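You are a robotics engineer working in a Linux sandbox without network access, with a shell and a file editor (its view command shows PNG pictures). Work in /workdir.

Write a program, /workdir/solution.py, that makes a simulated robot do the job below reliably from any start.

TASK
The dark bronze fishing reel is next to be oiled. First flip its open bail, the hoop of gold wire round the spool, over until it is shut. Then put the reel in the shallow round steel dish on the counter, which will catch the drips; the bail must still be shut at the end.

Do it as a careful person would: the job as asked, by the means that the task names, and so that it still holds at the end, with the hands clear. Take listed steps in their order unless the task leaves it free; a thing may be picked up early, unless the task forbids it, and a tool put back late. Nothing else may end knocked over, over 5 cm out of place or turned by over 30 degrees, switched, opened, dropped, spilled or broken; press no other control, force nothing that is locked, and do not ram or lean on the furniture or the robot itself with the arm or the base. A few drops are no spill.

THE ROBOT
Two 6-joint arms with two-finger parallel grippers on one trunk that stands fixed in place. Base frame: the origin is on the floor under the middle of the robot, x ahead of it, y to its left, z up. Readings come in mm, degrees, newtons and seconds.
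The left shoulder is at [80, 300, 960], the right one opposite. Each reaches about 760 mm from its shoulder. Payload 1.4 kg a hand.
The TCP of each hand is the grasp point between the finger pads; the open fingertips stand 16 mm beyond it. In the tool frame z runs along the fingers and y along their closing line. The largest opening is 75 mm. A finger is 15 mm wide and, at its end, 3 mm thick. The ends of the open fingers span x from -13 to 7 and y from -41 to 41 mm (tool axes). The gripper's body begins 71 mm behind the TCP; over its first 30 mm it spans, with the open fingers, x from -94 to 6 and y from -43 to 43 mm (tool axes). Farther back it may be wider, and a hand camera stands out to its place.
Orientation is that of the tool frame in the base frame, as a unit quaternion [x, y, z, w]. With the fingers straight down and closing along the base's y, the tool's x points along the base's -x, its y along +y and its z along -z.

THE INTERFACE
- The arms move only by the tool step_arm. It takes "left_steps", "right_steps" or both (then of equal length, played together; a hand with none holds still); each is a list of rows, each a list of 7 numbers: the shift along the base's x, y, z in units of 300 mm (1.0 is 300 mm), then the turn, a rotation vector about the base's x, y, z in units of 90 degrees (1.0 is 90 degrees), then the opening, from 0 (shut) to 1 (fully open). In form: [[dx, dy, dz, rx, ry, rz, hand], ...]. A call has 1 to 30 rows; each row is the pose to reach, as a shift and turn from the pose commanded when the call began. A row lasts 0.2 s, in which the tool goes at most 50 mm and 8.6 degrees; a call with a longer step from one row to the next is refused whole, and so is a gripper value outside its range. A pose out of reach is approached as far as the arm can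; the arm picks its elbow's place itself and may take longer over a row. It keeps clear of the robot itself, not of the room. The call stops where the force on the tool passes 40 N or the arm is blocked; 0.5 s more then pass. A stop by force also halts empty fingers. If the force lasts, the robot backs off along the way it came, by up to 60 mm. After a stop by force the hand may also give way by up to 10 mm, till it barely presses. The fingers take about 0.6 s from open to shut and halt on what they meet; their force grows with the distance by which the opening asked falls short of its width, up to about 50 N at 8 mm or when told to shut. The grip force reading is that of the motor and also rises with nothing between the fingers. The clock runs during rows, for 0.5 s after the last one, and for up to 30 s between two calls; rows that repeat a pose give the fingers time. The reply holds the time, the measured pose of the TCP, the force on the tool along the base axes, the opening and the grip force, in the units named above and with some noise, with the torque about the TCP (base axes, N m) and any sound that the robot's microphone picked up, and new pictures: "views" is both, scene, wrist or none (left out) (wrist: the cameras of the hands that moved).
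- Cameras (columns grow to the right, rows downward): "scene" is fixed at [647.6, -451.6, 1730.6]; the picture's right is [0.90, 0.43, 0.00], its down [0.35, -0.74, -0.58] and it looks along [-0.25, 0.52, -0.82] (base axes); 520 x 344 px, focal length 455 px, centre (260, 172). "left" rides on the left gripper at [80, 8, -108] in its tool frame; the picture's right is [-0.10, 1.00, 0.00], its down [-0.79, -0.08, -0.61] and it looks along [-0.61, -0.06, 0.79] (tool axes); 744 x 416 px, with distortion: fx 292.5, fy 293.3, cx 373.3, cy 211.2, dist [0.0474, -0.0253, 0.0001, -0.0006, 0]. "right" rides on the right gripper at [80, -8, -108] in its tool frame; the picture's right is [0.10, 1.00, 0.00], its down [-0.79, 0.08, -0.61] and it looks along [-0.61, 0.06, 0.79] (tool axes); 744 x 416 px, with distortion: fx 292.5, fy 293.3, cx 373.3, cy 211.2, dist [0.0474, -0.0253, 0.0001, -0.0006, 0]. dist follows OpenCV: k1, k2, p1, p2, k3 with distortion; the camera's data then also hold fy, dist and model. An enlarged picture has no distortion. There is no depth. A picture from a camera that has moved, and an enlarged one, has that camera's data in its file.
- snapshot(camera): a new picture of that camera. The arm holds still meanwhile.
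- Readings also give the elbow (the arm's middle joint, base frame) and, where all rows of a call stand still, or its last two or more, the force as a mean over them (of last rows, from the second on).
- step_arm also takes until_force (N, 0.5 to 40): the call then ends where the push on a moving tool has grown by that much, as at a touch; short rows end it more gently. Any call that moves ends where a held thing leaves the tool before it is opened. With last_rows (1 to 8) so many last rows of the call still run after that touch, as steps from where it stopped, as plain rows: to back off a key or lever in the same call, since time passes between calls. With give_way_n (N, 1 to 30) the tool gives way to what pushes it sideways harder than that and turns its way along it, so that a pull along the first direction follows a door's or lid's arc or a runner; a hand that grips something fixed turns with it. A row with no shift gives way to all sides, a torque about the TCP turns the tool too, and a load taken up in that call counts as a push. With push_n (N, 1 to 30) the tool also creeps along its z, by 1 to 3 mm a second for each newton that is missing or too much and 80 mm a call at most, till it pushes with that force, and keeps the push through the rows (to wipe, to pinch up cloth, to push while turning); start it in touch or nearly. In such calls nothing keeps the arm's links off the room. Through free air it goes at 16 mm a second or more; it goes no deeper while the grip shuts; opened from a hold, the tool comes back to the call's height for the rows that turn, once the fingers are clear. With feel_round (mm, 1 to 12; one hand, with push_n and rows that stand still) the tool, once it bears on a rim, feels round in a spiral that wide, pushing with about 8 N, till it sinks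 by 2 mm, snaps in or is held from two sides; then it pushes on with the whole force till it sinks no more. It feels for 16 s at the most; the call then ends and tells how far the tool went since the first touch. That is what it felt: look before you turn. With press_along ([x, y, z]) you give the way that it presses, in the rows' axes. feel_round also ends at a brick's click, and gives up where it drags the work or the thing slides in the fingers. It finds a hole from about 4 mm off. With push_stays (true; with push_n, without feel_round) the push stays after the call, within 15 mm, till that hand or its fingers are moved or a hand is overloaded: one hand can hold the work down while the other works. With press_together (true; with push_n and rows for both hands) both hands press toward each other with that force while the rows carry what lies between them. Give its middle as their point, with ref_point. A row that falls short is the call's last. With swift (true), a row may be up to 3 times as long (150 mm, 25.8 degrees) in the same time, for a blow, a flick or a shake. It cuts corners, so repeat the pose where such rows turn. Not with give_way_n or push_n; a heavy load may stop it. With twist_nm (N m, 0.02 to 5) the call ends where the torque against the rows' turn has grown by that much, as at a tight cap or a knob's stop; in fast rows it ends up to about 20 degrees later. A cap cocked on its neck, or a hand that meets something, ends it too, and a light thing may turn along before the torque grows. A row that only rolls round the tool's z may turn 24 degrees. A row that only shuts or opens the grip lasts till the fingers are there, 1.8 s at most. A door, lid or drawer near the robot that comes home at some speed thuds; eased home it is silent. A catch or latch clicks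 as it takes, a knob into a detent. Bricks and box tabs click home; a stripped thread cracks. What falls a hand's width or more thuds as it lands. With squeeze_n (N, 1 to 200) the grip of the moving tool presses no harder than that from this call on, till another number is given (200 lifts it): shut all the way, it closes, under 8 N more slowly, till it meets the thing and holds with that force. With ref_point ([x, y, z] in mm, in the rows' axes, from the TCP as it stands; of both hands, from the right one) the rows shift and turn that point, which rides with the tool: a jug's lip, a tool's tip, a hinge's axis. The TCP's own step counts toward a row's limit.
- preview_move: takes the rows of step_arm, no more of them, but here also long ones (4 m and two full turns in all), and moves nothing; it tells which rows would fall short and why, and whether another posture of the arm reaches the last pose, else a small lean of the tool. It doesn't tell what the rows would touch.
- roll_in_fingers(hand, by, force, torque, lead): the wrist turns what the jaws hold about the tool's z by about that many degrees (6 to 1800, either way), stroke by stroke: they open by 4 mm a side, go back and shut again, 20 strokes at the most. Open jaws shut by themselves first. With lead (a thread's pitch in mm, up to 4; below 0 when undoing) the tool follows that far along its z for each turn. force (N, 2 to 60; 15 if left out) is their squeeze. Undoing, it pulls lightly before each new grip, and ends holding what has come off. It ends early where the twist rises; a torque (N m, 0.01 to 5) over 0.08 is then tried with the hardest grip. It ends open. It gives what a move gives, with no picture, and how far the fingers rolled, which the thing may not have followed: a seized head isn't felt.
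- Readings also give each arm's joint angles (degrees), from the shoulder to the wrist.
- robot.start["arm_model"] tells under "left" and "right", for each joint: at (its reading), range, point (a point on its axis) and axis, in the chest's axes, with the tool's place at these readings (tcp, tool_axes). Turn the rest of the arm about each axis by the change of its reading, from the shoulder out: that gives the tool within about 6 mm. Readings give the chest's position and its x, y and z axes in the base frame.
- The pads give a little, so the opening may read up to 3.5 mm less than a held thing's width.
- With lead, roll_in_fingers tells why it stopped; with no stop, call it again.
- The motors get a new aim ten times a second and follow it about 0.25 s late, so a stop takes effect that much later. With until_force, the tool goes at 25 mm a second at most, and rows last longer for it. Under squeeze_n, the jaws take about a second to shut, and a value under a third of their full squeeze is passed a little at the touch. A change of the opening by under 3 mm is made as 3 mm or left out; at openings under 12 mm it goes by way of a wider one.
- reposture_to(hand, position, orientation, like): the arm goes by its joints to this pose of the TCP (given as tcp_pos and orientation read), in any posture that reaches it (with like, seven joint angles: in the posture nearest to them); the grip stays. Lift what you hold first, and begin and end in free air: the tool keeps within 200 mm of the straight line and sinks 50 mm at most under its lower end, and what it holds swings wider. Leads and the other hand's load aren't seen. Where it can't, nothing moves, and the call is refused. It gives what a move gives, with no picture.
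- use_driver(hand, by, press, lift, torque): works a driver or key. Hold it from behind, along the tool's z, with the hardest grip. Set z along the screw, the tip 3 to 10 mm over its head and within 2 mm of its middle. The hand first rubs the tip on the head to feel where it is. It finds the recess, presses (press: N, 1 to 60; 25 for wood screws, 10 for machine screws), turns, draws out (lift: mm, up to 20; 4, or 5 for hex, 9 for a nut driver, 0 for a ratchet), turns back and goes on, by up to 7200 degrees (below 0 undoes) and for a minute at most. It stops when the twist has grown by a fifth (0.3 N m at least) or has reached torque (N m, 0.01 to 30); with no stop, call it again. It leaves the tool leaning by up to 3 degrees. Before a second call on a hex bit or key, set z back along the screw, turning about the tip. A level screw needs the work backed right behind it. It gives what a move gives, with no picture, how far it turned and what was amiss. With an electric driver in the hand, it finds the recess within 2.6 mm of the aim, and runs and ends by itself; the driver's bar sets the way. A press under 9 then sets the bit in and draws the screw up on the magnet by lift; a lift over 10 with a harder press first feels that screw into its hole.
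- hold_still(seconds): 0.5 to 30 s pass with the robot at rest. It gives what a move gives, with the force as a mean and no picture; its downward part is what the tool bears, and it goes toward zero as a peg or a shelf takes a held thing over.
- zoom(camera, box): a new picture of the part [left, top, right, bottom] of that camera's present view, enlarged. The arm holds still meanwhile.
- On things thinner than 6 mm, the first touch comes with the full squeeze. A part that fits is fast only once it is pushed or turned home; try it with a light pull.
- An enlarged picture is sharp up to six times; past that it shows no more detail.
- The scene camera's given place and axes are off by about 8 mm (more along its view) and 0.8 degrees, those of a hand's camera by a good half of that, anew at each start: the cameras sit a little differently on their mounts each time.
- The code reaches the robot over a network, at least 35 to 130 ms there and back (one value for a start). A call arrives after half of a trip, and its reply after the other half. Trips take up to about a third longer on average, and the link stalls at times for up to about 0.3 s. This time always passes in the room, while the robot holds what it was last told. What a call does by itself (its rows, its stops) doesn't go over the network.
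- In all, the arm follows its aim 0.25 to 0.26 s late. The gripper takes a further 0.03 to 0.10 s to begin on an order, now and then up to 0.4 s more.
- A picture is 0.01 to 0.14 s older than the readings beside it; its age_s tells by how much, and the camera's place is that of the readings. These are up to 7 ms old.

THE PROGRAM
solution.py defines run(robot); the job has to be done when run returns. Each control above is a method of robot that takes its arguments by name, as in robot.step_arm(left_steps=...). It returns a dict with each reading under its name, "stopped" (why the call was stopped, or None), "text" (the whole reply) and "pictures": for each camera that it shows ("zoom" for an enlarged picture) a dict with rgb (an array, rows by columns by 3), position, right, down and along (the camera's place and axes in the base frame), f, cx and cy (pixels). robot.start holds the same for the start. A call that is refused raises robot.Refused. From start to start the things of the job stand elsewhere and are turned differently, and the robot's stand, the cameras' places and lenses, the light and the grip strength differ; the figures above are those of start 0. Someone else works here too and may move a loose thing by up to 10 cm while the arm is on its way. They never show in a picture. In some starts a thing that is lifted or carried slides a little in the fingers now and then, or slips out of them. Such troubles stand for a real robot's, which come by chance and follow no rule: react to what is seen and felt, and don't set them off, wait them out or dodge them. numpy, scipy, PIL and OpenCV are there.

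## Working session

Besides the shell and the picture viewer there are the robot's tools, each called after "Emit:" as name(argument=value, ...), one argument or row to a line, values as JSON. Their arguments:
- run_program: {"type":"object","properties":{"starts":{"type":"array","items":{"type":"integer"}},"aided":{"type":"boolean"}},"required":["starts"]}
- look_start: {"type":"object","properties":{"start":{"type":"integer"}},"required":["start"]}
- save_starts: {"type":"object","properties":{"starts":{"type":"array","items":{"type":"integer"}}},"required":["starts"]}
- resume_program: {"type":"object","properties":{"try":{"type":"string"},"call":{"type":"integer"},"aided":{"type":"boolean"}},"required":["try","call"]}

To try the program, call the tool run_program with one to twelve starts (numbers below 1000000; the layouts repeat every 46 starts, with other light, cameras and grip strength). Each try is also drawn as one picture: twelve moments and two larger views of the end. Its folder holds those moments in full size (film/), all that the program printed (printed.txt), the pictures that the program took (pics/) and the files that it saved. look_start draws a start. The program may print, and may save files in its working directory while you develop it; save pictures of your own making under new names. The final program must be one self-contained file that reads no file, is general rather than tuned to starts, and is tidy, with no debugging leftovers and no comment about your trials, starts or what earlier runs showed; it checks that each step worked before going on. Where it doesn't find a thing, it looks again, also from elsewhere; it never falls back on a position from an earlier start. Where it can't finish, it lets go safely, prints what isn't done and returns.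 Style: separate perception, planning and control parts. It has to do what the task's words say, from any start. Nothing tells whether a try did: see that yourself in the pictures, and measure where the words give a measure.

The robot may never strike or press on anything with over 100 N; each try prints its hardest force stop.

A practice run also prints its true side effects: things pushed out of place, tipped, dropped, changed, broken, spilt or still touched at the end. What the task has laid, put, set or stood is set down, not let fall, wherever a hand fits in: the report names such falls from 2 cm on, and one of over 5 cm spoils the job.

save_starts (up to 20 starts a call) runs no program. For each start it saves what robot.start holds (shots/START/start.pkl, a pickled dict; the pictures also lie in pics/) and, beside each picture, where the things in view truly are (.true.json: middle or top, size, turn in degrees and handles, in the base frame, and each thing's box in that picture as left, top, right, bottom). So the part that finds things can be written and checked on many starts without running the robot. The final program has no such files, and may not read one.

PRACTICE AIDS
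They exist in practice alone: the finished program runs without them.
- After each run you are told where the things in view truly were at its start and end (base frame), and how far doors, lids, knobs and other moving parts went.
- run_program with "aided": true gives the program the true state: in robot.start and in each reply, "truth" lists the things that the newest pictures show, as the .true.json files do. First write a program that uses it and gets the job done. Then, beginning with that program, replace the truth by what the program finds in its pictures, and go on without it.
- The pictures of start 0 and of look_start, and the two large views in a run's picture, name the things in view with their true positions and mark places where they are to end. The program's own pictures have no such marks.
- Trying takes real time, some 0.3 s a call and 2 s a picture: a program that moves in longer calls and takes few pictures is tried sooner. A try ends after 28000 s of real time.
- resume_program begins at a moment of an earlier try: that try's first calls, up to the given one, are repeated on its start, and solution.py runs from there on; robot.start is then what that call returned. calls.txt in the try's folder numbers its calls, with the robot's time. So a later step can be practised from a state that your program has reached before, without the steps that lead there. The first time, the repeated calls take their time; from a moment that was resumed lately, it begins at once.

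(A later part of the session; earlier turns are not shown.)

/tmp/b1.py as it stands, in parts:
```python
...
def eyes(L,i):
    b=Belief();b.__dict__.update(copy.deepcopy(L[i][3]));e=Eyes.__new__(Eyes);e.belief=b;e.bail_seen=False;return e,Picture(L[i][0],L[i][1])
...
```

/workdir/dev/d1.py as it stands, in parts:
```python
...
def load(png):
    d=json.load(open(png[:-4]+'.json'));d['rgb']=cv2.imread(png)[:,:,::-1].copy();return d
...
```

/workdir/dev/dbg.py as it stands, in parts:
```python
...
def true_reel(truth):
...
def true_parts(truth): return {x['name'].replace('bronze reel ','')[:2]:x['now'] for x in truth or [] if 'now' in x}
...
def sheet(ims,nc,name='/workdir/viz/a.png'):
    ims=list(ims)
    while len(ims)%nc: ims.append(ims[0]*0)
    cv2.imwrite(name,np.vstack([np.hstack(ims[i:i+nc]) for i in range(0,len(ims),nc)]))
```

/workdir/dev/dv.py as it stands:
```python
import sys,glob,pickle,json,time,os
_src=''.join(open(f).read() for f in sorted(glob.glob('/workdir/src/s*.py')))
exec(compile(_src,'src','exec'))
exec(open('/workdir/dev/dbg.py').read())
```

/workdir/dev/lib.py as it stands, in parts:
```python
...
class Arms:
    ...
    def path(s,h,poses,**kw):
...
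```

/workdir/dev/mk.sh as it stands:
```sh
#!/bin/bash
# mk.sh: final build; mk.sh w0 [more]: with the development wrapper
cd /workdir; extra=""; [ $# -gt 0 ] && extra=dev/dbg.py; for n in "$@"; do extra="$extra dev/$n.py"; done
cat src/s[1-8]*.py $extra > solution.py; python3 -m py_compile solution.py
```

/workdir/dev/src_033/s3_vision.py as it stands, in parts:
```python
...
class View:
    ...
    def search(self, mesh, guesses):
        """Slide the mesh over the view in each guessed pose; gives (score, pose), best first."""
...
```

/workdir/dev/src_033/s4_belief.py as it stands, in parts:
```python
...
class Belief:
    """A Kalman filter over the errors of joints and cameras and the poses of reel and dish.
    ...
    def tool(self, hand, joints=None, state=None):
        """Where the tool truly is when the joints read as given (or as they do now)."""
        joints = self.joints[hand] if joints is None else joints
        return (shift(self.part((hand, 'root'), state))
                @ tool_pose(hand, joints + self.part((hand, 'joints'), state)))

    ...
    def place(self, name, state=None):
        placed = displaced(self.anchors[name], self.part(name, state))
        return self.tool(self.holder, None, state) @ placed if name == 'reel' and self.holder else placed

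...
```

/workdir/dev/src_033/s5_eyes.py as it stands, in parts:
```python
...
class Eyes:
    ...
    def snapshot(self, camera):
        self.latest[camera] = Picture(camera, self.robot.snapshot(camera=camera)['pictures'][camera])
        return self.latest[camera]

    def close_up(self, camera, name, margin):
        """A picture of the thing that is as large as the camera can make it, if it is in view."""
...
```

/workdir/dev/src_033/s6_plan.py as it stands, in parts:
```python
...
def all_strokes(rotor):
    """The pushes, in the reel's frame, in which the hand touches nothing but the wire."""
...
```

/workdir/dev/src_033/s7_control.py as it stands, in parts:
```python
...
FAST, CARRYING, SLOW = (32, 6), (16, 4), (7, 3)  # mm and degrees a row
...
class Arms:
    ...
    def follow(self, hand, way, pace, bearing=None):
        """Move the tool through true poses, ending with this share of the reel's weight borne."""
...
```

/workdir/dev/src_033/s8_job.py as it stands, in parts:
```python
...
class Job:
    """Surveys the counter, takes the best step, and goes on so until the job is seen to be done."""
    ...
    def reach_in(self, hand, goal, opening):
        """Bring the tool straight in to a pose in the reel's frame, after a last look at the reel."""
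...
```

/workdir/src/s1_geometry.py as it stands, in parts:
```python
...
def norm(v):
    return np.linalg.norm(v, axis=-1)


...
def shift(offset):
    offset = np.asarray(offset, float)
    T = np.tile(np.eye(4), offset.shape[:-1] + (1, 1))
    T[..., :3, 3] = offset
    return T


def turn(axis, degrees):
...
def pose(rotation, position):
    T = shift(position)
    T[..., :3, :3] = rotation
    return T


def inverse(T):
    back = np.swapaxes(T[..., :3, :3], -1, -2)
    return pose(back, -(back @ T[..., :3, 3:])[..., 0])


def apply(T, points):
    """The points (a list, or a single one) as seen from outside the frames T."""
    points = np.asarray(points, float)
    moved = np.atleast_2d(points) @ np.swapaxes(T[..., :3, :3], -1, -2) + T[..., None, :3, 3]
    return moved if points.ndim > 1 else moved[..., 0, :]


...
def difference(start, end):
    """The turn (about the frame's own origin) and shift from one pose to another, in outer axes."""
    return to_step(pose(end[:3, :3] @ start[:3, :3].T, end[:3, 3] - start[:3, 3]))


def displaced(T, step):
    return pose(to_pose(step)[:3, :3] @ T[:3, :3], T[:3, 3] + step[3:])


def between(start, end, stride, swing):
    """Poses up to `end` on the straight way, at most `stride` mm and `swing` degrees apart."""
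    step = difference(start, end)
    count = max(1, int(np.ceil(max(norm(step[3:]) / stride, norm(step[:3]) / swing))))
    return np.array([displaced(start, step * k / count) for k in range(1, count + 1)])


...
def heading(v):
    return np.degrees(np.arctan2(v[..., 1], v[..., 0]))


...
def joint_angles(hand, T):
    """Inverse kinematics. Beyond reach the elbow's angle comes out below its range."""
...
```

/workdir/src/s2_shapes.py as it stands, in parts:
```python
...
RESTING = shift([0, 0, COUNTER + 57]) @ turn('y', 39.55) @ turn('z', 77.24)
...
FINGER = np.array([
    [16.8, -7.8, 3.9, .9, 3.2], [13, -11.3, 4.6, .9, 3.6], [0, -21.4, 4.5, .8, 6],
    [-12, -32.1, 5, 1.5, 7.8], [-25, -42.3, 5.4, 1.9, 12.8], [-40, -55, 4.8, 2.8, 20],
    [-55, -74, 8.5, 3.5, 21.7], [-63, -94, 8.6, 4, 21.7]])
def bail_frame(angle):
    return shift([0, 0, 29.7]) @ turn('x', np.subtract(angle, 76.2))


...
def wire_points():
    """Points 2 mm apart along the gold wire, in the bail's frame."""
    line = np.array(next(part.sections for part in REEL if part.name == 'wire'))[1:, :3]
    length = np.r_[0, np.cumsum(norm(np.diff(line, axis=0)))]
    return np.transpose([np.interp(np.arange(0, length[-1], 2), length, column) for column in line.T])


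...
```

```bash
cd /workdir; sed -n 1,45p runs/035_start346/notes.txt; cat dev/c1.py; grep -c " flip " runs/0[23]*/notes.txt | grep -v ":1$"
```

```text
c0 t0 survey 
c6 t10 find scene reel
   #0 c8 scene reel 0.62 1136 ok bail 118 0 d [-0.2  0.2 -5.2 -0.3  0.3 -0. ] err [-0.6 -0.4 -1.  -8.6 13.5 -0. ] 118.0 -1.7
c8 t10 find scene dish
   #1 c10 scene dish 0.64 656 ok  d [-0.  -0.  -0.   2.1  6.5  0. ] err [-6.3 24.7  0. ]
c11 t10 choose_step 
c11 t10 inspect left reel
   #2 c14 left left 0.60 247 ok  d  
   #3 c15 left reel 0.65 1097 ok bail 118 0 d [-0.2  0.   0.2  9.8 -7.1  0. ] err [-0.3  0.1 -0.1  1.2  7.9 -0.1] 118.0 -1.7
c15 t64 flip Fl(74,14)
   #4 c18 left left 0.79 244 ok  d  
   #5 c19 left reel 0.70 756 ok bail 118 0 d [ 0.6 -0.   0.9  3.1  0.9 -0.1] err [ 0.3  0.1  0.7  4.6  8.6 -0.1] 118.0 -1.7
c19 t76 set_grip (('left', 0), array([547.6, 319.3, 978.3]))
c23 t86 back_out 
c23 t86 set_grip (('left', 0), array([ 541.8,  265.4, 1014.2]))
c25 t89 survey 
c27 t94 set_grip (('left', 75.0), array([ 283. ,  403.9, 1215.3]))
   #7 c29 scene reel 0.64 1114 ok bail 118 -1 d [-0.2 -0.1 -0.5 -0.6  1.1 -0.1] err [ 0.  -0.1  0.3  4.9  7.7 -0.2] 118.0 -2.6
   #8 c30 scene dish 0.63 655 ok  d [ 0.  -0.   0.  -0.3 -0.1  0. ] err [10.4 17.5  0. ]
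c30 t95 choose_step 
c30 t95 inspect left reel
   #10 c33 left reel 0.63 1119 ok bail 118 2 d [ 0.4  0.2  0.4  0.2 -1.8  0.1] err [ 0.4  0.2  0.7  5.   5.7 -0.1] 118.0 -2.6
c33 t119 flip Fl(74,14)
   #11 c36 left reel 0.63 759 ok bail 118 2 d [ 0.6 -0.1 -0.   1.1  1.3 -0.2] err [ 1.1  0.1  0.7  6.1  7.  -0.3] 118.0 -2.6
c36 t138 set_grip (('left', 0), array([548.3, 322.9, 977.6]))
c43 t150 back_out 
c43 t150 set_grip (('left', 0), array([ 542.3,  264.6, 1014.1]))
c45 t153 survey 
c47 t158 set_grip (('left', 75.0), array([ 282.3,  403.8, 1214.8]))
   #12 c49 scene reel 0.62 1081 ok bail 0 2 d [-0.4 -0.3  1.6 -0.9  0.3 -0.3] err [ 0.5 -0.5  0.7  6.2  7.3 -0.6] -0.0 -3.1
   #13 c50 scene dish 0.63 653 ok  d [ 0.  -0.   0.  -0.3 -0.3  0. ] err [13.6 17.1  0. ]
c50 t160 choose_step 
c50 t160 inspect left dish
   #14 c54 left dish 0.58 665 ok  d [-0.   0.  -0.  -8.  -6.4  0.1] err [ 5.6 10.7  0.1]
c54 t174 inspect left reel
   #15 c57 left reel 0.64 1126 ok bail 0 2 d [-0.2  0.1  0.4 -0.3  0.   0.6] err [ 0.2  0.   1.1  3.9  8.4 -0.1] -0.0 -3.1
c57 t183 pick_up Ll(74,27)
   #16 c60 left reel 0.69 823 ok bail 0 2 d [ 0.2  0.2  0.4 -1.1 -0.8  0.2] err [0.4 0.3 1.5 2.8 7.7 0.1] -0.0 -3.1
c67 t199 set_grip (('left', 0), array([556.2, 233. , 989.5]))
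c70 t203 deliver 
   #17 c72 left reel 0.58 881 ok bail 0 2 d [ 0.1 -0.6 -0.5  0.7  0.7 -1.2] err [ 0.2 -0.2  0.3  3.8  8.6 -0.3] -0.0 -3.5
   #18 c76 scene dish 0.35 224 ok  d [-0.   0.  -0.   0.2  0.3 -0. ] err [ 5.1 11.3  0.1]
   #19 c78 left reel 0.57 893 ok bail 0 2 d [ 0.2 -0.7  0.9  1.2 -0.3 -0.2] err [ 0.7 -0.3  1.   9.8  7.9  1.2] -0.0 -3.5
c78 t222 set_down (array([ 480.7, -236.6,  961. ]), array([ -0.2,   0.3,  -0.5,   0.3,   1.6, -32.4]))
c86 t236 set_grip (('left', 75.0), array([ 487.2, -209.2,  991.9]))
import pickle,sys,numpy as np
np.set_printoptions(precision=1,suppress=True,linewidth=200)
C=pickle.load(open(f'/workdir/runs/{sys.argv[1]}/calls.pkl','rb'));h=sys.argv[2]
for i in range(int(sys.argv[3]),int(sys.argv[4])):
    k,kw,o=C[i]
    if h+'_tcp_pos' in o: print(i,k[:6],len(kw.get(h+'_steps',[])),'t',o.get('t'),np.array(o[h+'_tcp_pos']),'F',np.array(o[h+'_force']),'open',o[h+'_opening'],'gf',o[h+'_gripper_force'],np.array(o[h+'_joint angles']).round(),[l[:80] for l in o['text'].split('\n') if 'sound' in l or 'heard' in l])
    else: print(i,k)
runs/022_start113/notes.txt:0
runs/022_start114/notes.txt:0
runs/022_start116/notes.txt:2
runs/024_start114/notes.txt:0
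runs/026_start202/notes.txt:2
runs/030_start303/notes.txt:0
runs/035_start346/notes.txt:2
```

```bash
cd /workdir; cat runs/022_start116/printed.txt runs/026_start202/printed.txt | grep calls; grep -h " flip " runs/02[4-9]*/notes.txt runs/03*/notes.txt | awk '{print $4}' | sort | uniq -c | sort -rn; python3 dev/c1.py 035_start346 left 19 26; python3 dev/c1.py 035_start346 left 36 46
cat > dev/w2.py <<'E'

# ---------------------------------------------------------------- step through the flip with pictures
def _flip3(self,hand,stroke):
    self.reach_in(hand,stroke[0],0);b=self.belief;R=b.place('reel');way=R@stroke;ims=[]
    def shot(tag):
        o=self.robot.snapshot(camera=hand);t=o.get('truth');p=o['pictures'][hand]
        z=self.eyes.close_up('scene','reel',10)
        T=inverse(R)@b.tool(hand);Q=true_reel(self.robot.truth)
        print(tag,'tool in reel',T[:3,3],'true',true_parts(self.robot.truth),'reel moved',difference(R,Q) if Q is not None else '')
        ims.append(np.vstack([cv2.resize(p['rgb'][100:330,250:500,::-1],(375,345)),cv2.resize(z.data['rgb'][:,:,::-1],(375,248))]))
    shot('start')
    for k in range(1,5):
        for T in between(way[k-1],way[k],norm(difference(way[k-1],way[k])[3:])/2+.01,90): self.arms.follow(hand,[T],SLOW);shot(k)
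    sheet(ims,5,'steps.png');raise SystemExit
Job.flip=_flip3
E
sed -i 's/raise SystemExit/raise KeyboardInterrupt/' dev/w2.py; sed -i 's/raise KeyboardInterrupt/raise Stop/' dev/w2.py; cat >> dev/w2.py <<'E'
class Stop(Exception): pass
_run3=run
def run(robot):
    with contextlib.suppress(Stop): _run3(robot)
E
dev/mk.sh w0 w2
```

```text
Fl(74,14) Fl(74,14) Ll(67,21) calls 98 t 198 cpu 65 fails 0
Fl(62,27) Fl(62,27) Ll(67,21) calls 92 t 219 cpu 88 fails 0
      9 Fl(-2,13)
      7 Fr(-41,11)
      7 Fl(49,6)
      6 Fr(-14,17)
      5 Fr(-40,11)
      4 Fr(9,18)
      4 Fl(74,14)
      4 Fl(28,5)
      3 Fr(-35,7)
      3 Fl(83,11)
      3 Fl(62,27)
      3 Fl(58,4)
      3 Fl(40,15)
      3 Fl(33,24)
      2 Fr(30,13)
      2 Fr(28,5)
      2 Fr(-5,27)
      2 Fr(-5,10)
      2 Fr(-2,13)
      2 Fl(67,27)
      2 Fl(63,9)
      2 Fl(17,17)
      2 Fl(0,13)
      2 Fl(-72,12)
      1 Fr(7,33)
      1 Fr(19,23)
      1 Fr(0,13)
      1 Fr(-7,13)
      1 Fr(-65,0)
      1 Fr(-50,1)
      1 Fr(-48,17)
      1 Fr(-45,15)
      1 Fr(-43,14)
      1 Fr(-4,3)
      1 Fr(-38,11)
      1 Fr(-23,13)
      1 Fr(-18,18)
      1 Fr(-16,17)
      1 Fr(-14,15)
      1 Fr(-10,14)
      1 Fl(86,14)
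      1 Fl(71,11)
      1 Fl(71,1)
      1 Fl(61,17)
      1 Fl(60,7)
      1 Fl(56,6)
      1 Fl(50,9)
      1 Fl(48,7)
      1 Fl(30,13)
      1 Fl(19,2)
      1 Fl(-31,22)
19 zoom
20 step_a 2 t 78.4 [547.  316.1 983.5] F [-3.9 -3.1 -0.2] open 0.0 gf 31.3 [-21.  54.   0.  52.  66.  14.  -5.] []
21 step_a 4 t 79.7 [557.5 294.5 977.6] F [10.1  8.9 -1. ] open 0.0 gf 31.5 [-18.  49.   0.  64.  44.  15.  10.] []
22 step_a 4 t 81.1 [567.2 272.3 970.7] F [ 4.1  2.9 -0.5] open 0.0 gf 31.5 [-16.  48.   0.  68.  33.  16.  18.] []
23 step_a 20 t 85.7 [ 534.7  259.7 1013.2] F [ 6.   2.2 -1.1] open 0.0 gf 31.7 [-12.  15.   0. 115. -22.  34.   5.] []
24 step_a 2 t 86.6 [ 534.8  259.8 1013. ] F [3.6 2.  0.6] open 0.0 gf 31.4 [-12.  15.   0. 115. -22.  34.   5.] []
25 step_a 8 t 88.8 [ 496.2  296.5 1022.5] F [ 3.7  0.9 -0.1] open 0.0 gf 31.4 [-19.   8.   0. 119. -15.  27.   1.] []
36 zoom
37 step_a 2 t 140.2 [547.5 319.7 981.7] F [-1.1 -2.2  0.3] open 0.0 gf 41.4 [-22.  53.   0.  55.  62.  15.  -2.] []
38 step_a 5 t 141.8 [558.9 294.7 976.8] F [ 5.   5.1 -1.3] open 0.0 gf 41.3 [-18.  49.   0.  63.  46.  16.   9.] []
39 step_a 1 t 142.5 [558.9 294.2 975.2] F [-3.6 -3.9 -2.1] open 0.0 gf 41.7 [-18.  49.   0.  63.  46.  16.   9.] []
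40 step_a 1 t 143.3 [559.1 294.4 980.6] F [ 4.5  2.2 -1.8] open 0.0 gf 41.4 [-18.  49.   0.  61.  48.  16.   7.] []
41 step_a 1 t 144.0 [559.2 294.8 980.4] F [1.5 1.4 2.1] open 0.0 gf 41.3 [-18.  49.   0.  61.  48.  16.   8.] []
42 step_a 4 t 145.4 [567.7 272.4 971.6] F [6.3 5.3 0.3] open 0.0 gf 41.1 [-16.  48.   0.  66.  37.  17.  16.] []
43 step_a 20 t 150.0 [ 535.9  259.1 1012.7] F [ 3.9  2.4 -1. ] open 0.0 gf 41.1 [-12.  15.   0. 114. -19.  34.   4.] []
44 step_a 2 t 150.9 [ 535.9  259.1 1012.7] F [ 4.   1.1 -0.3] open 0.0 gf 41.4 [-12.  15.   0. 114. -19.  34.   4.] []
45 step_a 8 t 153.1 [ 496.8  295.8 1021.6] F [ 7.5  1.1 -0.3] open 0.0 gf 41.7 [-19.   8.   0. 118. -13.  28.  -1.] []
```

Emit:
run_program(
  starts=[346],
  aided=true,
)

```text
start 346: the program ran to its end; ended at 102 s after 50 calls; force stops 0; side effects: none; picture: runs/036_start346/film.png
truly, at the start (base frame, mm): bronze reel bail middle [581.0, 207.0, 987.0], turned to 118.0 degrees (shut 0.0, open 118.0); bronze reel middle [513.0, 232.0, 949.0], turned -156.0 degrees; parts dish middle [460.0, -247.0, 911.0], turned 173.0 degrees; bronze reel rotor middle [540.0, 204.0, 960.0], turned to -1.7 degrees (shut 0.0, open 360.0); bronze reel spool middle [553.0, 214.0, 980.0], turned -156.0 degrees; bronze reel drag knob middle [567.0, 226.0, 1002.0], turned -156.0 degrees; bronze reel crank middle [562.0, 212.0, 917.0], turned to -0.3 degrees (shut 0.0, open 360.0); bronze reel grip middle [612.0, 234.0, 917.0], turned to 1.9 degrees (shut 0.0, open 360.0)
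truly, at the end (base frame, mm): bronze reel bail middle [551.0, 192.0, 1000.0], turned to -0.0 degrees (shut 0.0, open 118.0); bronze reel middle [511.0, 232.0, 949.0], turned -154.0 degrees; parts dish middle [460.0, -247.0, 911.0], turned 173.0 degrees; bronze reel drag knob middle [564.0, 228.0, 1002.0], turned -154.0 degrees; bronze reel spool middle [551.0, 215.0, 980.0], turned -154.0 degrees; bronze reel rotor middle [539.0, 204.0, 960.0], turned to -3.1 degrees (shut 0.0, open 360.0); bronze reel crank middle [560.0, 213.0, 917.0], turned to -0.6 degrees (shut 0.0, open 360.0); bronze reel anti-reverse switch middle [538.0, 172.0, 944.0], turned to -22.0 degrees (shut -22.0, open 22.0); bronze reel grip middle [609.0, 237.0, 917.0], turned to 16.6 degrees (shut 0.0, open 360.0); small silver reel spool middle [772.0, 231.0, 962.0], turned -103.0 degrees; small silver reel rotor middle [773.0, 218.0, 946.0], turned to -0.0 degrees (shut 0.0, open 360.0); small silver reel middle [744.0, 214.0, 938.0], turned -103.0 degrees; small silver reel bail middle [791.0, 243.0, 959.0], turned to -0.0 degrees (shut 0.0, open 118.0); small silver reel crank middle [778.0, 235.0, 913.0], turned to -0.0 degrees (shut 0.0, open 360.0); small silver reel grip middle [787.0, 277.0, 913.0], turned to 0.0 degrees (shut 0.0, open 360.0); small silver reel drag knob middle [807.0, 135.0, 906.0], turned -90.0 degrees
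truly, parts that move: bronze reel bail turns from 0 (shut) to 118 (open) degrees: 118 at the start, -0 to 118 on the way, -0 at the end; bronze reel rotor turns from 0 (shut) to 360 (open) degrees: -1.7 at the start, -4.6 to -1.7 on the way, -3.1 at the end; bronze reel crank turns from 0 (shut) to 360 (open) degrees: -0.3 at the start, -0.9 to -0.3 on the way, -0.6 at the end; bronze reel grip turns from 0 (shut) to 360 (open) degrees: 1.9 at the start, 1.9 to 16.6 on the way, 16.6 at the end; bronze reel anti-reverse switch turns from -22 (shut) to 22 (open) degrees: -22 at the start, -22 to -22 on the way, -22 at the end; small silver reel rotor turns from 0 (shut) to 360 (open) degrees: -0 at the start, -0 to -0 on the way, -0 at the end; small silver reel crank turns from 0 (shut) to 360 (open) degrees: -0 at the start, -0 to -0 on the way, -0 at the end; small silver reel grip turns from 0 (shut) to 360 (open) degrees: 0 at the start, 0 to 0 on the way, 0 at the end
start tool in reel [ 37.2 -36.3  47.3] true {'ba': 118.0, 'ro': -1.7, 'gr': 1.9, 'cr': -0.3, 'an': -22.0, 'sm': 0.0} reel moved [-0.7 -0.1 -0.6 -6.3 -7.5  0.2]
1 tool in reel [ 36.9 -34.4  51.8] true {'ba': 118.0, 'ro': -1.7, 'gr': 1.9, 'cr': -0.3, 'an': -22.0, 'sm': 0.0} reel moved [-0.7 -0.1 -0.6 -6.3 -7.5  0.2]
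1 tool in reel [ 38.  -27.7  57. ] true {'ba': 116.8, 'ro': -4.5, 'gr': 2.5, 'cr': -0.9, 'an': -22.0, 'sm': 0.0} reel moved [-0.3 -0.1 -0.9 -6.3 -7.5  0.2]
2 tool in reel [ 37.4 -22.4  60.8] true {'ba': 110.1, 'ro': -4.3, 'gr': 10.4, 'cr': -0.8, 'an': -22.0, 'sm': 0.0} reel moved [ 1.2  0.7  0.4 -6.3 -8.5  0.2]
2 tool in reel [ 38.4 -15.8  66.4] true {'ba': 100.2, 'ro': -4.4, 'cr': -0.8, 'gr': 12.2, 'an': -22.0, 'sm': 0.0} reel moved [ 1.5  0.8  0.8 -6.3 -9.5  0.2]
3 tool in reel [39.9 -6.  68.7] true {'ba': 85.4, 'ro': -4.3, 'cr': -0.8, 'gr': 16.0, 'an': -22.0, 'sm': 0.0} reel moved [ 1.2  0.9  1.3 -7.3 -9.5  0.2]
3 tool in reel [40.1  2.3 70.6] true {'ba': 68.9, 'ro': -3.2, 'cr': -0.6, 'gr': 16.6, 'an': -22.0, 'sm': 0.0} reel moved [-1.1 -0.4  1.4 -8.3 -6.5  0.2]
4 tool in reel [41.5 11.  68.3] true {'ba': -0.0, 'ro': -3.1, 'cr': -0.6, 'an': -22.0, 'gr': 16.6, 'sm': 0.0} reel moved [-1.1 -0.4  1.4 -8.3 -6.5  0.2]
4 tool in reel [41.8 17.6 66.2] true {'ba': -0.0, 'ro': -3.1, 'cr': -0.6, 'an': -22.0, 'gr': 16.6, 'sm': 0.0} reel moved [-1.1 -0.4  1.4 -8.3 -6.5  0.2]
calls 50 t 102 cpu 67 fails 1
```

View /workdir/runs/036_start346/steps.png

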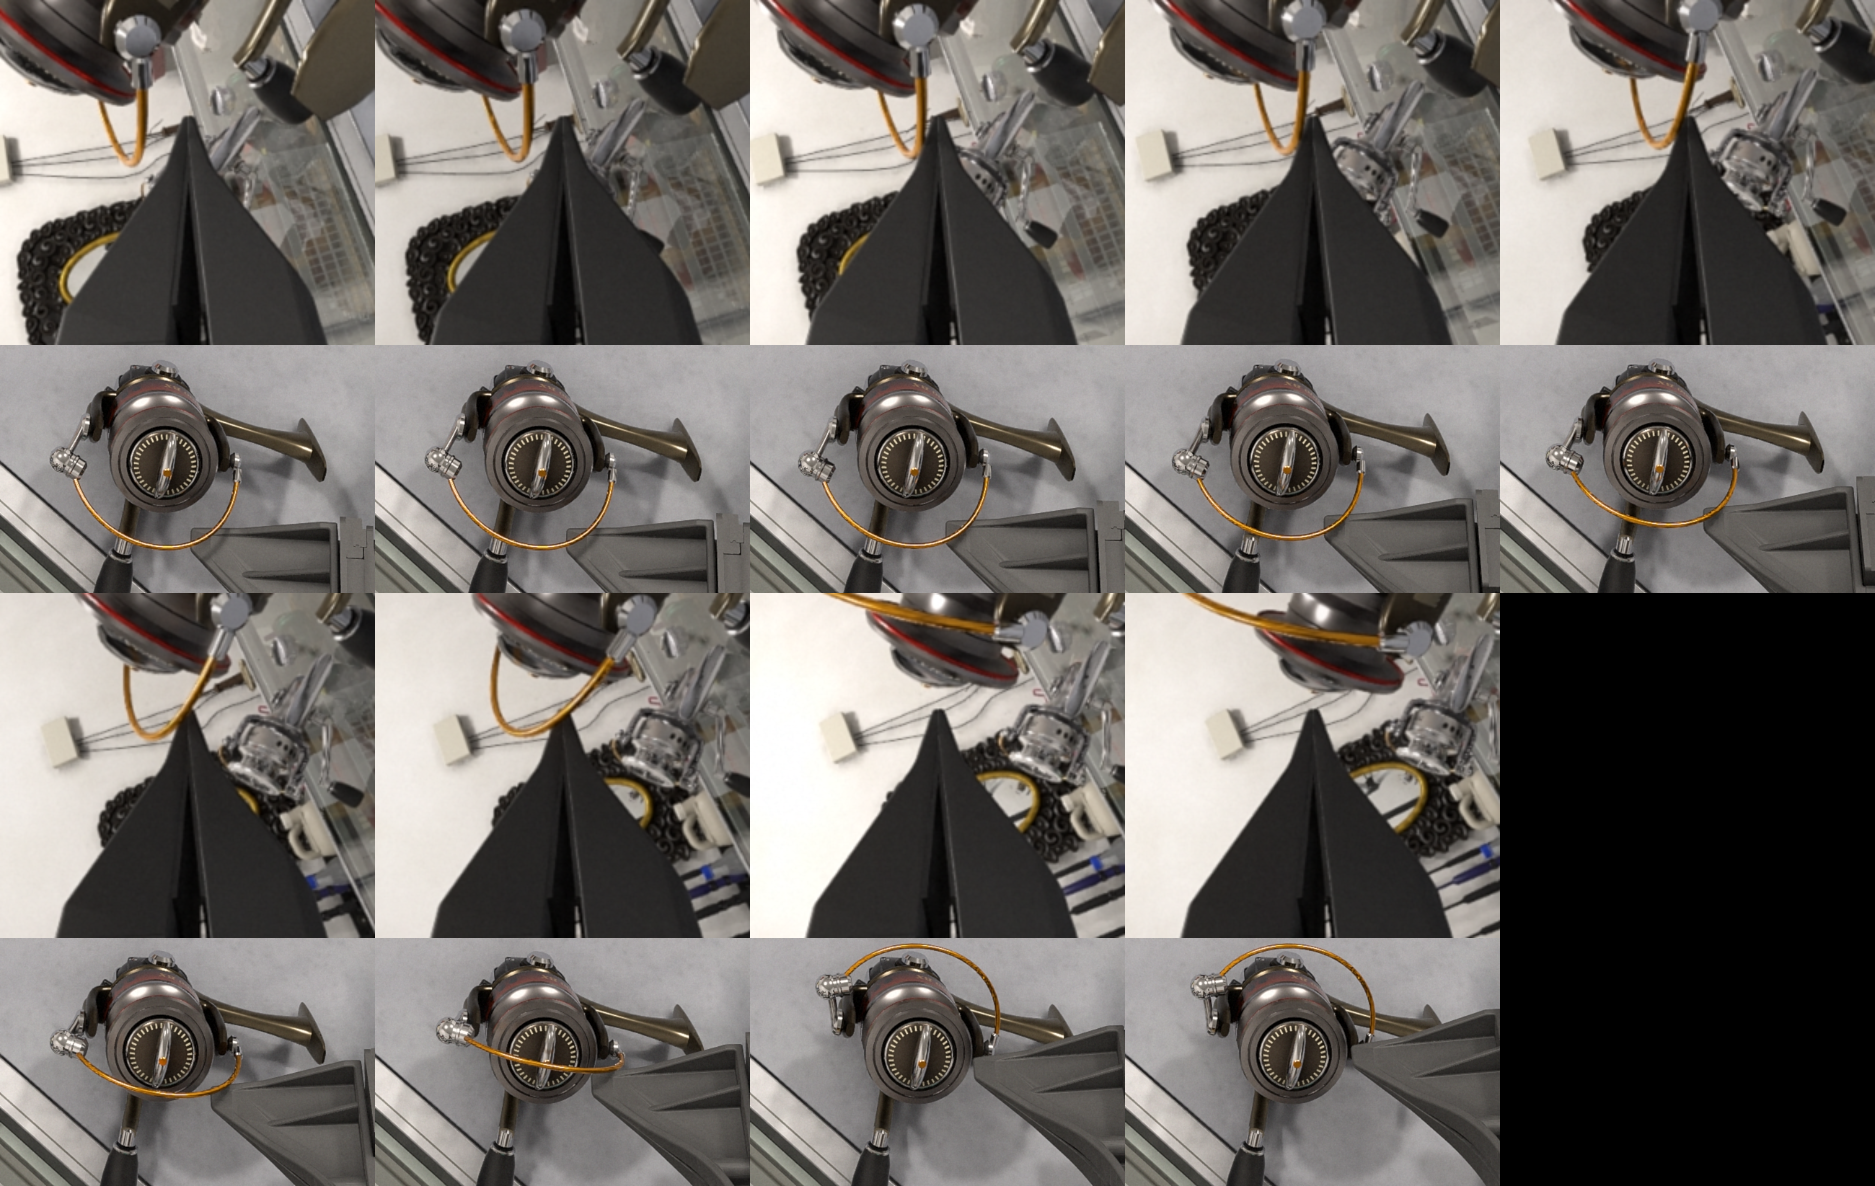

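```bash
cd /workdir; cat > /tmp/f1.py <<'E'
exec(open('/workdir/dev/dv.py').read())
import re
from matplotlib.path import Path
E
cat > /tmp/f1.py <<'E'
exec(open('/workdir/dev/dv.py').read())
import re
def _dir(T): d=-(RESTING@T)[:3,2];return '(%d,%d)'%(heading(d),np.degrees(np.arcsin(d[2])))
def depth(P):
    # how deep points (tool frame) lie in the shut fingers, wire radius included
    z=P[...,2];back,front,inner,outer=(np.interp(-z,-FINGER[:,0],c) for c in FINGER.T[1:])
    d=np.stack([z-16.8,back-P[...,0],P[...,0]-front,abs(P[...,1])-outer],-1)
    return 1.1-(norm(np.maximum(d,0))+np.minimum(d.max(-1),0))
A=np.arange(118,20,-1.);WP=wire_points();W=apply(bail_frame(A),WP)
def dense(st,n=10): return np.concatenate([[displaced(a,difference(a,b)*k/n) for k in range(1,n+1)] for a,b in zip(st,st[1:])])
def least(way):
    hit=(depth(apply(inverse(way)[:,None],WP) if 0 else np.einsum('nij,apj->napi',inverse(way)[:,:3,:3],W)+inverse(way)[:,None,None,:3,3])>0).any(-1)
    i=0;best=0
    for h in hit:
        while i<len(A)-1 and h[i]: i+=1
        while i>0 and not h[i-1]: i-=1
        best=max(best,i)
    return A[best]
if __name__=='__main__':
  for d in sorted(glob.glob('runs/0[23][0-9]_start*')):
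    if int(d[5:8])<26 or not os.path.exists(d+'/notes.txt') or d[5:8]=='036': continue
    N=open(d+'/notes.txt').read().split('\n');L=None
    for k,n in enumerate(N):
        if ' flip ' not in n: continue
        L=L or pickle.load(open(d+'/log.pkl','rb'));C=pickle.load(open(d+'/calls.pkl','rb'));tag=n.split()[3];h={'l':'left','r':'right'}[tag[1]]
        bo=next((j for j in range(k,len(N)) if 'back_out' in N[j]),None);c=int(N[bo].split()[0][1:])
        if any('SETBACK' in x for x in N[k:bo]): continue
        i=max(int(re.search(r'#(\d+)',x).group(1)) for x in N[k:bo] if '#' in x)
        b=Belief();b.__dict__.update(copy.deepcopy(L[i+1][3]));b0=L[i][3]
        def tool(c):
            o=C[c][2];return inverse(b.place('reel'))@b.tool(h,joint_angles(h,pose(Rotation.from_quat(o[h+'_orientation']).as_matrix(),o[h+'_tcp_pos'])))
        S,_=all_strokes(4*round(b0['rotor']/4));T1,T0=tool(c),tool(c-1)
        st=S[np.argmin([norm(difference(s[0],T0))+norm(difference(s[-1],T1)) for s in S])]
        ok='bail 0' in next(x for x in N[bo:] if 'bail' in x)
        way=dense(turn('z',b0['rotor'])@st);e=difference(st[-1],T1)
        print(d[5:],tag,'ok  ' if ok else 'FAIL','r%d'%b0['rotor'],'start',difference(st[0],T0)[3:],'end',e[3:],'least %d'%least(way),'with end error %d'%least(shift(e[3:])@way))
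E
OMP_NUM_THREADS=1 python3 /tmp/f1.py | sort -k2,2
```

```text
026_start191 Fl(-2,13) ok   r0 start [-0.9  0.7  0.2] end [ 1.1 -0.1  0.6] least 45 with end error 45
028_start226 Fl(-2,13) ok   r0 start [-1.   0.5  0.2] end [ 1.5  0.1 -0. ] least 45 with end error 45
029_start195 Fl(-2,13) ok   r0 start [-0.6  0.5 -0.1] end [0.5 0.4 0.7] least 45 with end error 44
029_start196 Fl(-2,13) ok   r0 start [ 0.   0.1 -0.5] end [ 0.3 -0.6 -0.6] least 45 with end error 45
031_start315 Fl(-2,13) ok   r0 start [-0.2  0.   1.1] end [-0.5 -0.3 -0.8] least 45 with end error 45
032_start329 Fl(-2,13) ok   r0 start [-0.9  0.1  0.2] end [ 0.6 -1.1 -0.8] least 45 with end error 45
033_start333 Fl(-2,13) ok   r0 start [-0.4  1.   0.4] end [-0.5 -0.3 -0.8] least 45 with end error 45
033_start334 Fl(-2,13) ok   r0 start [ 0.6 -0.5 -0.5] end [ 0.5 -1.1 -0.4] least 45 with end error 45
026_start200 Fl(-31,22) ok   r83 start [-0.   0.8  2. ] end [ 0.2 -1.9 -0.9] least 41 with end error 44
029_start204 Fl(-72,12) ok   r0 start [ 0.2 -0.4  0.4] end [ 0.7  0.5 -0.9] least 45 with end error 44
033_start342 Fl(-72,12) ok   r0 start [-0.3  0.5 -1.1] end [-0.3  1.   1.6] least 45 with end error 45
031_start318 Fl(0,13) ok   r-3 start [ 0.1  0.8 -0.4] end [-0.1 -1.5 -0.5] least 45 with end error 46
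026_start188 Fl(17,17) ok   r0 start [-0.7  0.1 -0.9] end [ 0.9  0.3 -1.3] least 45 with end error 44
032_start326 Fl(17,17) ok   r0 start [-1.1 -0.5 -0.5] end [ 0.4 -1.  -1.2] least 45 with end error 46
027_start237 Fl(19,2) ok   r13 start [-1.   0.6  0.4] end [0.5 2.7 4.6] least 43 with end error 43
026_start193 Fl(28,5) ok   r0 start [-0.4  0.2 -0.4] end [ 1.2  0.1 -0.2] least 43 with end error 43
031_start312 Fl(28,5) ok   r0 start [-0.5 -0.1 -0.5] end [0.3 3.  2.3] least 43 with end error 41
033_start331 Fl(28,5) ok   r0 start [ 0.1 -0.4 -0.4] end [0.9 1.6 2. ] least 43 with end error 42
026_start201 Fl(30,13) ok   r0 start [ 0.3 -1.4 -1.4] end [ 0.9 -1.9 -2.5] least 44 with end error 45
028_start213 Fl(33,24) ok   r0 start [ 0.  -0.5  0.2] end [ 1.2 -1.2 -2.3] least 42 with end error 42
030_start305 Fl(33,24) ok   r0 start [ 0.5  0.4 -0.2] end [ 1.  -1.5 -3.9] least 42 with end error 42
029_start194 Fl(40,15) ok   r0 start [-0.2  0.6  0.1] end [-1.5  0.9  0.5] least 42 with end error 41
033_start332 Fl(40,15) ok   r0 start [-0.8  0.2  0.2] end [-0.6  0.9  1.4] least 42 with end error 42
033_start339 Fl(40,15) ok   r0 start [-0.  -0.7  0.7] end [ 2.2 -2.  -2. ] least 42 with end error 43
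027_start205 Fl(48,7) ok   r19 start [-0.6 -1.  -0.7] end [ 1.2 -1.4 -1.9] least 41 with end error 41
026_start197 Fl(49,6) ok   r0 start [-1.1  0.4 -0.2] end [ 1.4 -2.1 -3.6] least 42 with end error 42
028_start200 Fl(49,6) ok   r1 start [ 0.1 -0.8 -0.8] end [ 0.8 -1.5 -3.2] least 42 with end error 40
028_start207 Fl(49,6) ok   r0 start [ 0.3 -1.6 -2.1] end [ 0.6 -2.3 -5. ] least 42 with end error 40
032_start327 Fl(49,6) ok   r0 start [-0.4 -0.2 -0.1] end [ 0.5 -0.4 -0.9] least 42 with end error 42
033_start335 Fl(49,6) ok   r0 start [ 0.8 -0.5 -0.7] end [ 0.5 -0.6  0.1] least 42 with end error 43
033_start338 Fl(49,6) ok   r0 start [ 0.6  0.5 -1. ] end [ 1.4 -0.7 -2.1] least 42 with end error 41
027_start246 Fl(50,9) ok   r14 start [-0.8  0.7 -0.1] end [ 0.4 -1.  -4. ] least 42 with end error 39
029_start189 Fl(56,6) ok   r-4 start [ 0.1 -0.1  0.5] end [-0.6 -0.4  1. ] least 41 with end error 42
029_start215 Fl(58,4) ok   r0 start [-0.2 -0.1 -0.4] end [ 1.2 -2.  -4.8] least 43 with end error 41
030_start307 Fl(58,4) ok   r0 start [-0.7  0.   0.2] end [ 1.2 -2.4 -4.2] least 43 with end error 42
031_start307 Fl(58,4) ok   r0 start [-0.  -0.7 -0.7] end [ 1.3 -1.5 -2.8] least 43 with end error 43
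026_start202 Fl(62,27) FAIL r0 start [-0.2  0.3  0.9] end [-0.5 -1.1 -2. ] least 40 with end error 40
026_start202 Fl(62,27) ok   r-1 start [ 0.7 -0.2 -0.1] end [ 0.8 -0.8 -2.7] least 40 with end error 39
033_start340 Fl(62,27) ok   r0 start [ 1.6 -0.9 -3.8] end [ 0.4 -0.6  0.3] least 40 with end error 41
029_start185 Fl(63,9) ok   r0 start [ 1.6 -1.3 -3.2] end [ 1.1 -1.2 -3.2] least 41 with end error 40
032_start323 Fl(63,9) ok   r0 start [0.5 0.1 0.4] end [ 0.8 -0.8 -0.8] least 41 with end error 42
029_start203 Fl(67,27) ok   r0 start [ 0.8 -0.7  0.3] end [ 0.6 -0.2 -2.3] least 40 with end error 39
033_start341 Fl(67,27) ok   r0 start [-0.1  0.9  0.4] end [ 1.3 -1.5 -2.4] least 40 with end error 40
028_start209 Fl(71,1) ok   r0 start [ 0.2  0.4 -0.6] end [ 1.1 -3.1 -5.2] least 41 with end error 40
030_start301 Fl(71,11) ok   r0 start [-0.4 -0.5 -0.2] end [ 0.7 -2.7 -3.1] least 40 with end error 40
030_start300 Fl(74,14) ok   r0 start [-0.4 -0.1 -0.1] end [ 0.6 -0.5 -1.9] least 38 with end error 37
032_start319 Fl(74,14) ok   r0 start [-0.1 -0.4 -0.6] end [-0.2 -0.8 -1.4] least 38 with end error 38
035_start346 Fl(74,14) FAIL r0 start [-0.   0.8 -0.4] end [-0.4 -0.5  0.1] least 38 with end error 39
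035_start346 Fl(74,14) ok   r2 start [ 0.3  1.  -0.4] end [-0.5 -0.6 -0.6] least 37 with end error 36
028_start208 Fl(83,11) ok   r0 start [-2.7 -2.3  0.8] end [ 2.4 -3.9 -2.9] least 39 with end error 40
028_start225 Fl(83,11) ok   r3 start [-0.2  1.  -0.2] end [-0.9 -1.2 -2.7] least 39 with end error 37
031_start317 Fl(86,14) ok   r0 start [ 0.5  0.4 -0.8] end [ 0.1 -1.5 -0.3] least 39 with end error 40
028_start216 Fr(-10,14) ok   r14 start [-0.2  0.4 -0. ] end [-0.6  0.8  2.1] least 43 with end error 42
031_start303 Fr(-14,15) ok   r24 start [0.6 1.3 0. ] end [ 0.9 -1.8 -0.9] least 43 with end error 45
029_start217 Fr(-14,17) ok   r0 start [-0.2 -0.8 -0.7] end [-2.2 -0.6  1.1] least 41 with end error 42
030_start309 Fr(-14,17) ok   r0 start [ 0.9  0.7 -0.3] end [-1.   0.5  0.8] least 41 with end error 41
031_start309 Fr(-14,17) ok   r0 start [ 0.1 -0.3 -1.1] end [-1.1 -0.4 -0.3] least 41 with end error 41
031_start314 Fr(-14,17) ok   r0 start [ 1.8  0.  -0.2] end [-1.5  0.4  0.7] least 41 with end error 41
028_start211 Fr(-16,17) ok   r5 start [ 0.2 -1.7 -2.6] end [-1.2  0.8  1.6] least 41 with end error 41
031_start316 Fr(-2,13) ok   r0 start [-0.   0.7 -0.2] end [ 0.4 -1.5 -0.2] least 45 with end error 46
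029_start228 Fr(-35,7) ok   r0 start [ 0.6 -1.6 -1.9] end [-1.2  2.3  1.7] least 43 with end error 41
032_start320 Fr(-35,7) ok   r0 start [ 0.6 -0.5 -0.7] end [-0.5 -1.4 -0.6] least 43 with end error 44
032_start322 Fr(-35,7) ok   r6 start [ 7.4 -0.6  0.7] end [-2.4  0.5 -0.9] least 43 with end error 43
027_start206 Fr(-38,11) ok   r15 start [0.1 0.8 0.1] end [-0.4  1.   1.6] least 43 with end error 42
026_start199 Fr(-40,11) ok   r0 start [0.1 1.2 0.2] end [-0.4  1.7  1.3] least 43 with end error 40
032_start321 Fr(-40,11) ok   r0 start [ 0.8 -1.1 -1.3] end [ 0.6 -5.3 -5.6] least 43 with end error 50
033_start337 Fr(-40,11) ok   r0 start [ 0.6  0.2 -0.2] end [-0.8 -1.1 -0. ] least 43 with end error 44
028_start210 Fr(-41,11) ok   r0 start [ 0.3 -0.  -0.3] end [-1.2  1.6 -0. ] least 43 with end error 42
029_start187 Fr(-41,11) ok   r3 start [4.4 0.7 0.4] end [-3.   1.8  0.8] least 43 with end error 42
030_start302 Fr(-41,11) ok   r0 start [-0.2  0.8 -0.7] end [-1.6  0.5  0.2] least 43 with end error 43
030_start311 Fr(-41,11) ok   r0 start [0.  0.9 0.1] end [-0.7  0.8 -0.1] least 43 with end error 43
032_start325 Fr(-41,11) ok   r4 start [4.6 0.6 0.1] end [-2.6  0.3 -0.2] least 43 with end error 43
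027_start221 Fr(-43,14) ok   r22 start [-0.2  0.5 -0.5] end [-0.1  0.5  1.5] least 43 with end error 42
026_start184 Fr(-45,15) ok   r9 start [ 0.5 -0.2 -0.2] end [-1.3  0.4  1.9] least 42 with end error 42
027_start219 Fr(-48,17) ok   r12 start [-0.9  0.7  0.1] end [-0.9  0.9  0.3] least 43 with end error 41
030_start310 Fr(-5,10) ok   r0 start [ 0.3  0.5 -0.7] end [-0.2  1.2  0.5] least 41 with end error 40
029_start186 Fr(-5,27) ok   r0 start [ 1.6 -0.4 -1.1] end [-1.8  1.5  0.7] least 42 with end error 41
032_start324 Fr(-5,27) ok   r0 start [ 1.5 -1.  -0.9] end [-0.7 -0.9 -1.4] least 42 with end error 43
031_start313 Fr(-50,1) ok   r0 start [-0.9 -0.6 -0. ] end [-0.4  0.8  0.8] least 44 with end error 43
030_start308 Fr(-7,13) ok   r11 start [-0.   0.4 -0.8] end [0.2 1.2 1.1] least 43 with end error 41
028_start212 Fr(19,23) ok   r0 start [-0.6 -0.9 -0.4] end [ 0.4  0.6 -0.1] least 43 with end error 43
026_start190 Fr(28,5) ok   r0 start [-0.5 -0.4 -0.7] end [0.5 1.5 1. ] least 43 with end error 42
032_start328 Fr(28,5) ok   r0 start [-0.3  0.2  0.2] end [ 1.1 -1.3 -0.6] least 43 with end error 44
028_start214 Fr(30,13) ok   r0 start [-0.3  1.   0.6] end [1.8 1.3 1.2] least 44 with end error 43
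030_start306 Fr(30,13) ok   r0 start [0.3 0.1 0.3] end [0.9 1.  1.5] least 44 with end error 43
030_start304 Fr(7,33) ok   r0 start [-0.7  0.2 -0.9] end [ 0.4  0.1 -1.4] least 44 with end error 44
026_start192 Fr(9,18) ok   r0 start [-0.6 -0.4  0.6] end [-1.2  0.1  0.7] least 43 with end error 43
026_start198 Fr(9,18) ok   r0 start [-0.1  0.6  0.1] end [-1.5 -0.3  0.9] least 43 with end error 44
032_start330 Fr(9,18) ok   r0 start [ 0.4  1.1 -0.4] end [ 0.5 -1.1 -1.2] least 43 with end error 43
033_start336 Fr(9,18) ok   r0 start [-0.6 -0.1 -0.3] end [-1.7 -1.1 -0.4] least 43 with end error 44
```

```bash
cd /workdir; ls; ls src dev | head -100; cat dev/mk.sh; wc -l src/*.py
```

```text
__pycache__
dev
pics
runs
shots
solution.py
src
start0
viz
dev:
bundle.py
c1.py
d1.py
d2.py
d3.py
d4.py
d5.py
dbg.py
dv.py
e1.py
e2.py
e3.py
ed.py
err.py
errfit.py
final_034.py
fing.py
fit0.pkl
fit1.pkl
frame.py
g.py
k1.py
k2.py
l1.py
lay.py
lib.py
mk.sh
model0.py
model1.py
mont.py
p1.py
p2.py
p3.py
p4.py
rect.py
s6_old.py
servo.py
servo2.py
sheet.py
sim.py
src_022
src_024
src_025
src_028
src_030
src_031
src_033
t1.py
t10.py
t11.py
t12.py
t13.py
t14.py
t15.py
t16.py
t17.py
t18.py
t2.py
t3.py
t4.py
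t5.py
t6.py
t7.py
t8.py
t9.py
top.py
v9.py
vis.py
w0.py
w1.py
w2.py
x0.py
x1.py
x2.py
x3.py

src:
s1_geometry.py
s2_shapes.py
s3_vision.py
s4_belief.py
s5_eyes.py
s6_plan.py
s7_control.py
s8_job.py
#!/bin/bash
# mk.sh: final build; mk.sh w0 [more]: with the development wrapper
cd /workdir; extra=""; [ $# -gt 0 ] && extra=dev/dbg.py; for n in "$@"; do extra="$extra dev/$n.py"; done
cat src/s[1-8]*.py $extra > solution.py; python3 -m py_compile solution.py
  175 src/s1_geometry.py
  223 src/s2_shapes.py
  221 src/s3_vision.py
  117 src/s4_belief.py
  244 src/s5_eyes.py
  460 src/s6_plan.py
  121 src/s7_control.py
  320 src/s8_job.py
 1881 total
```

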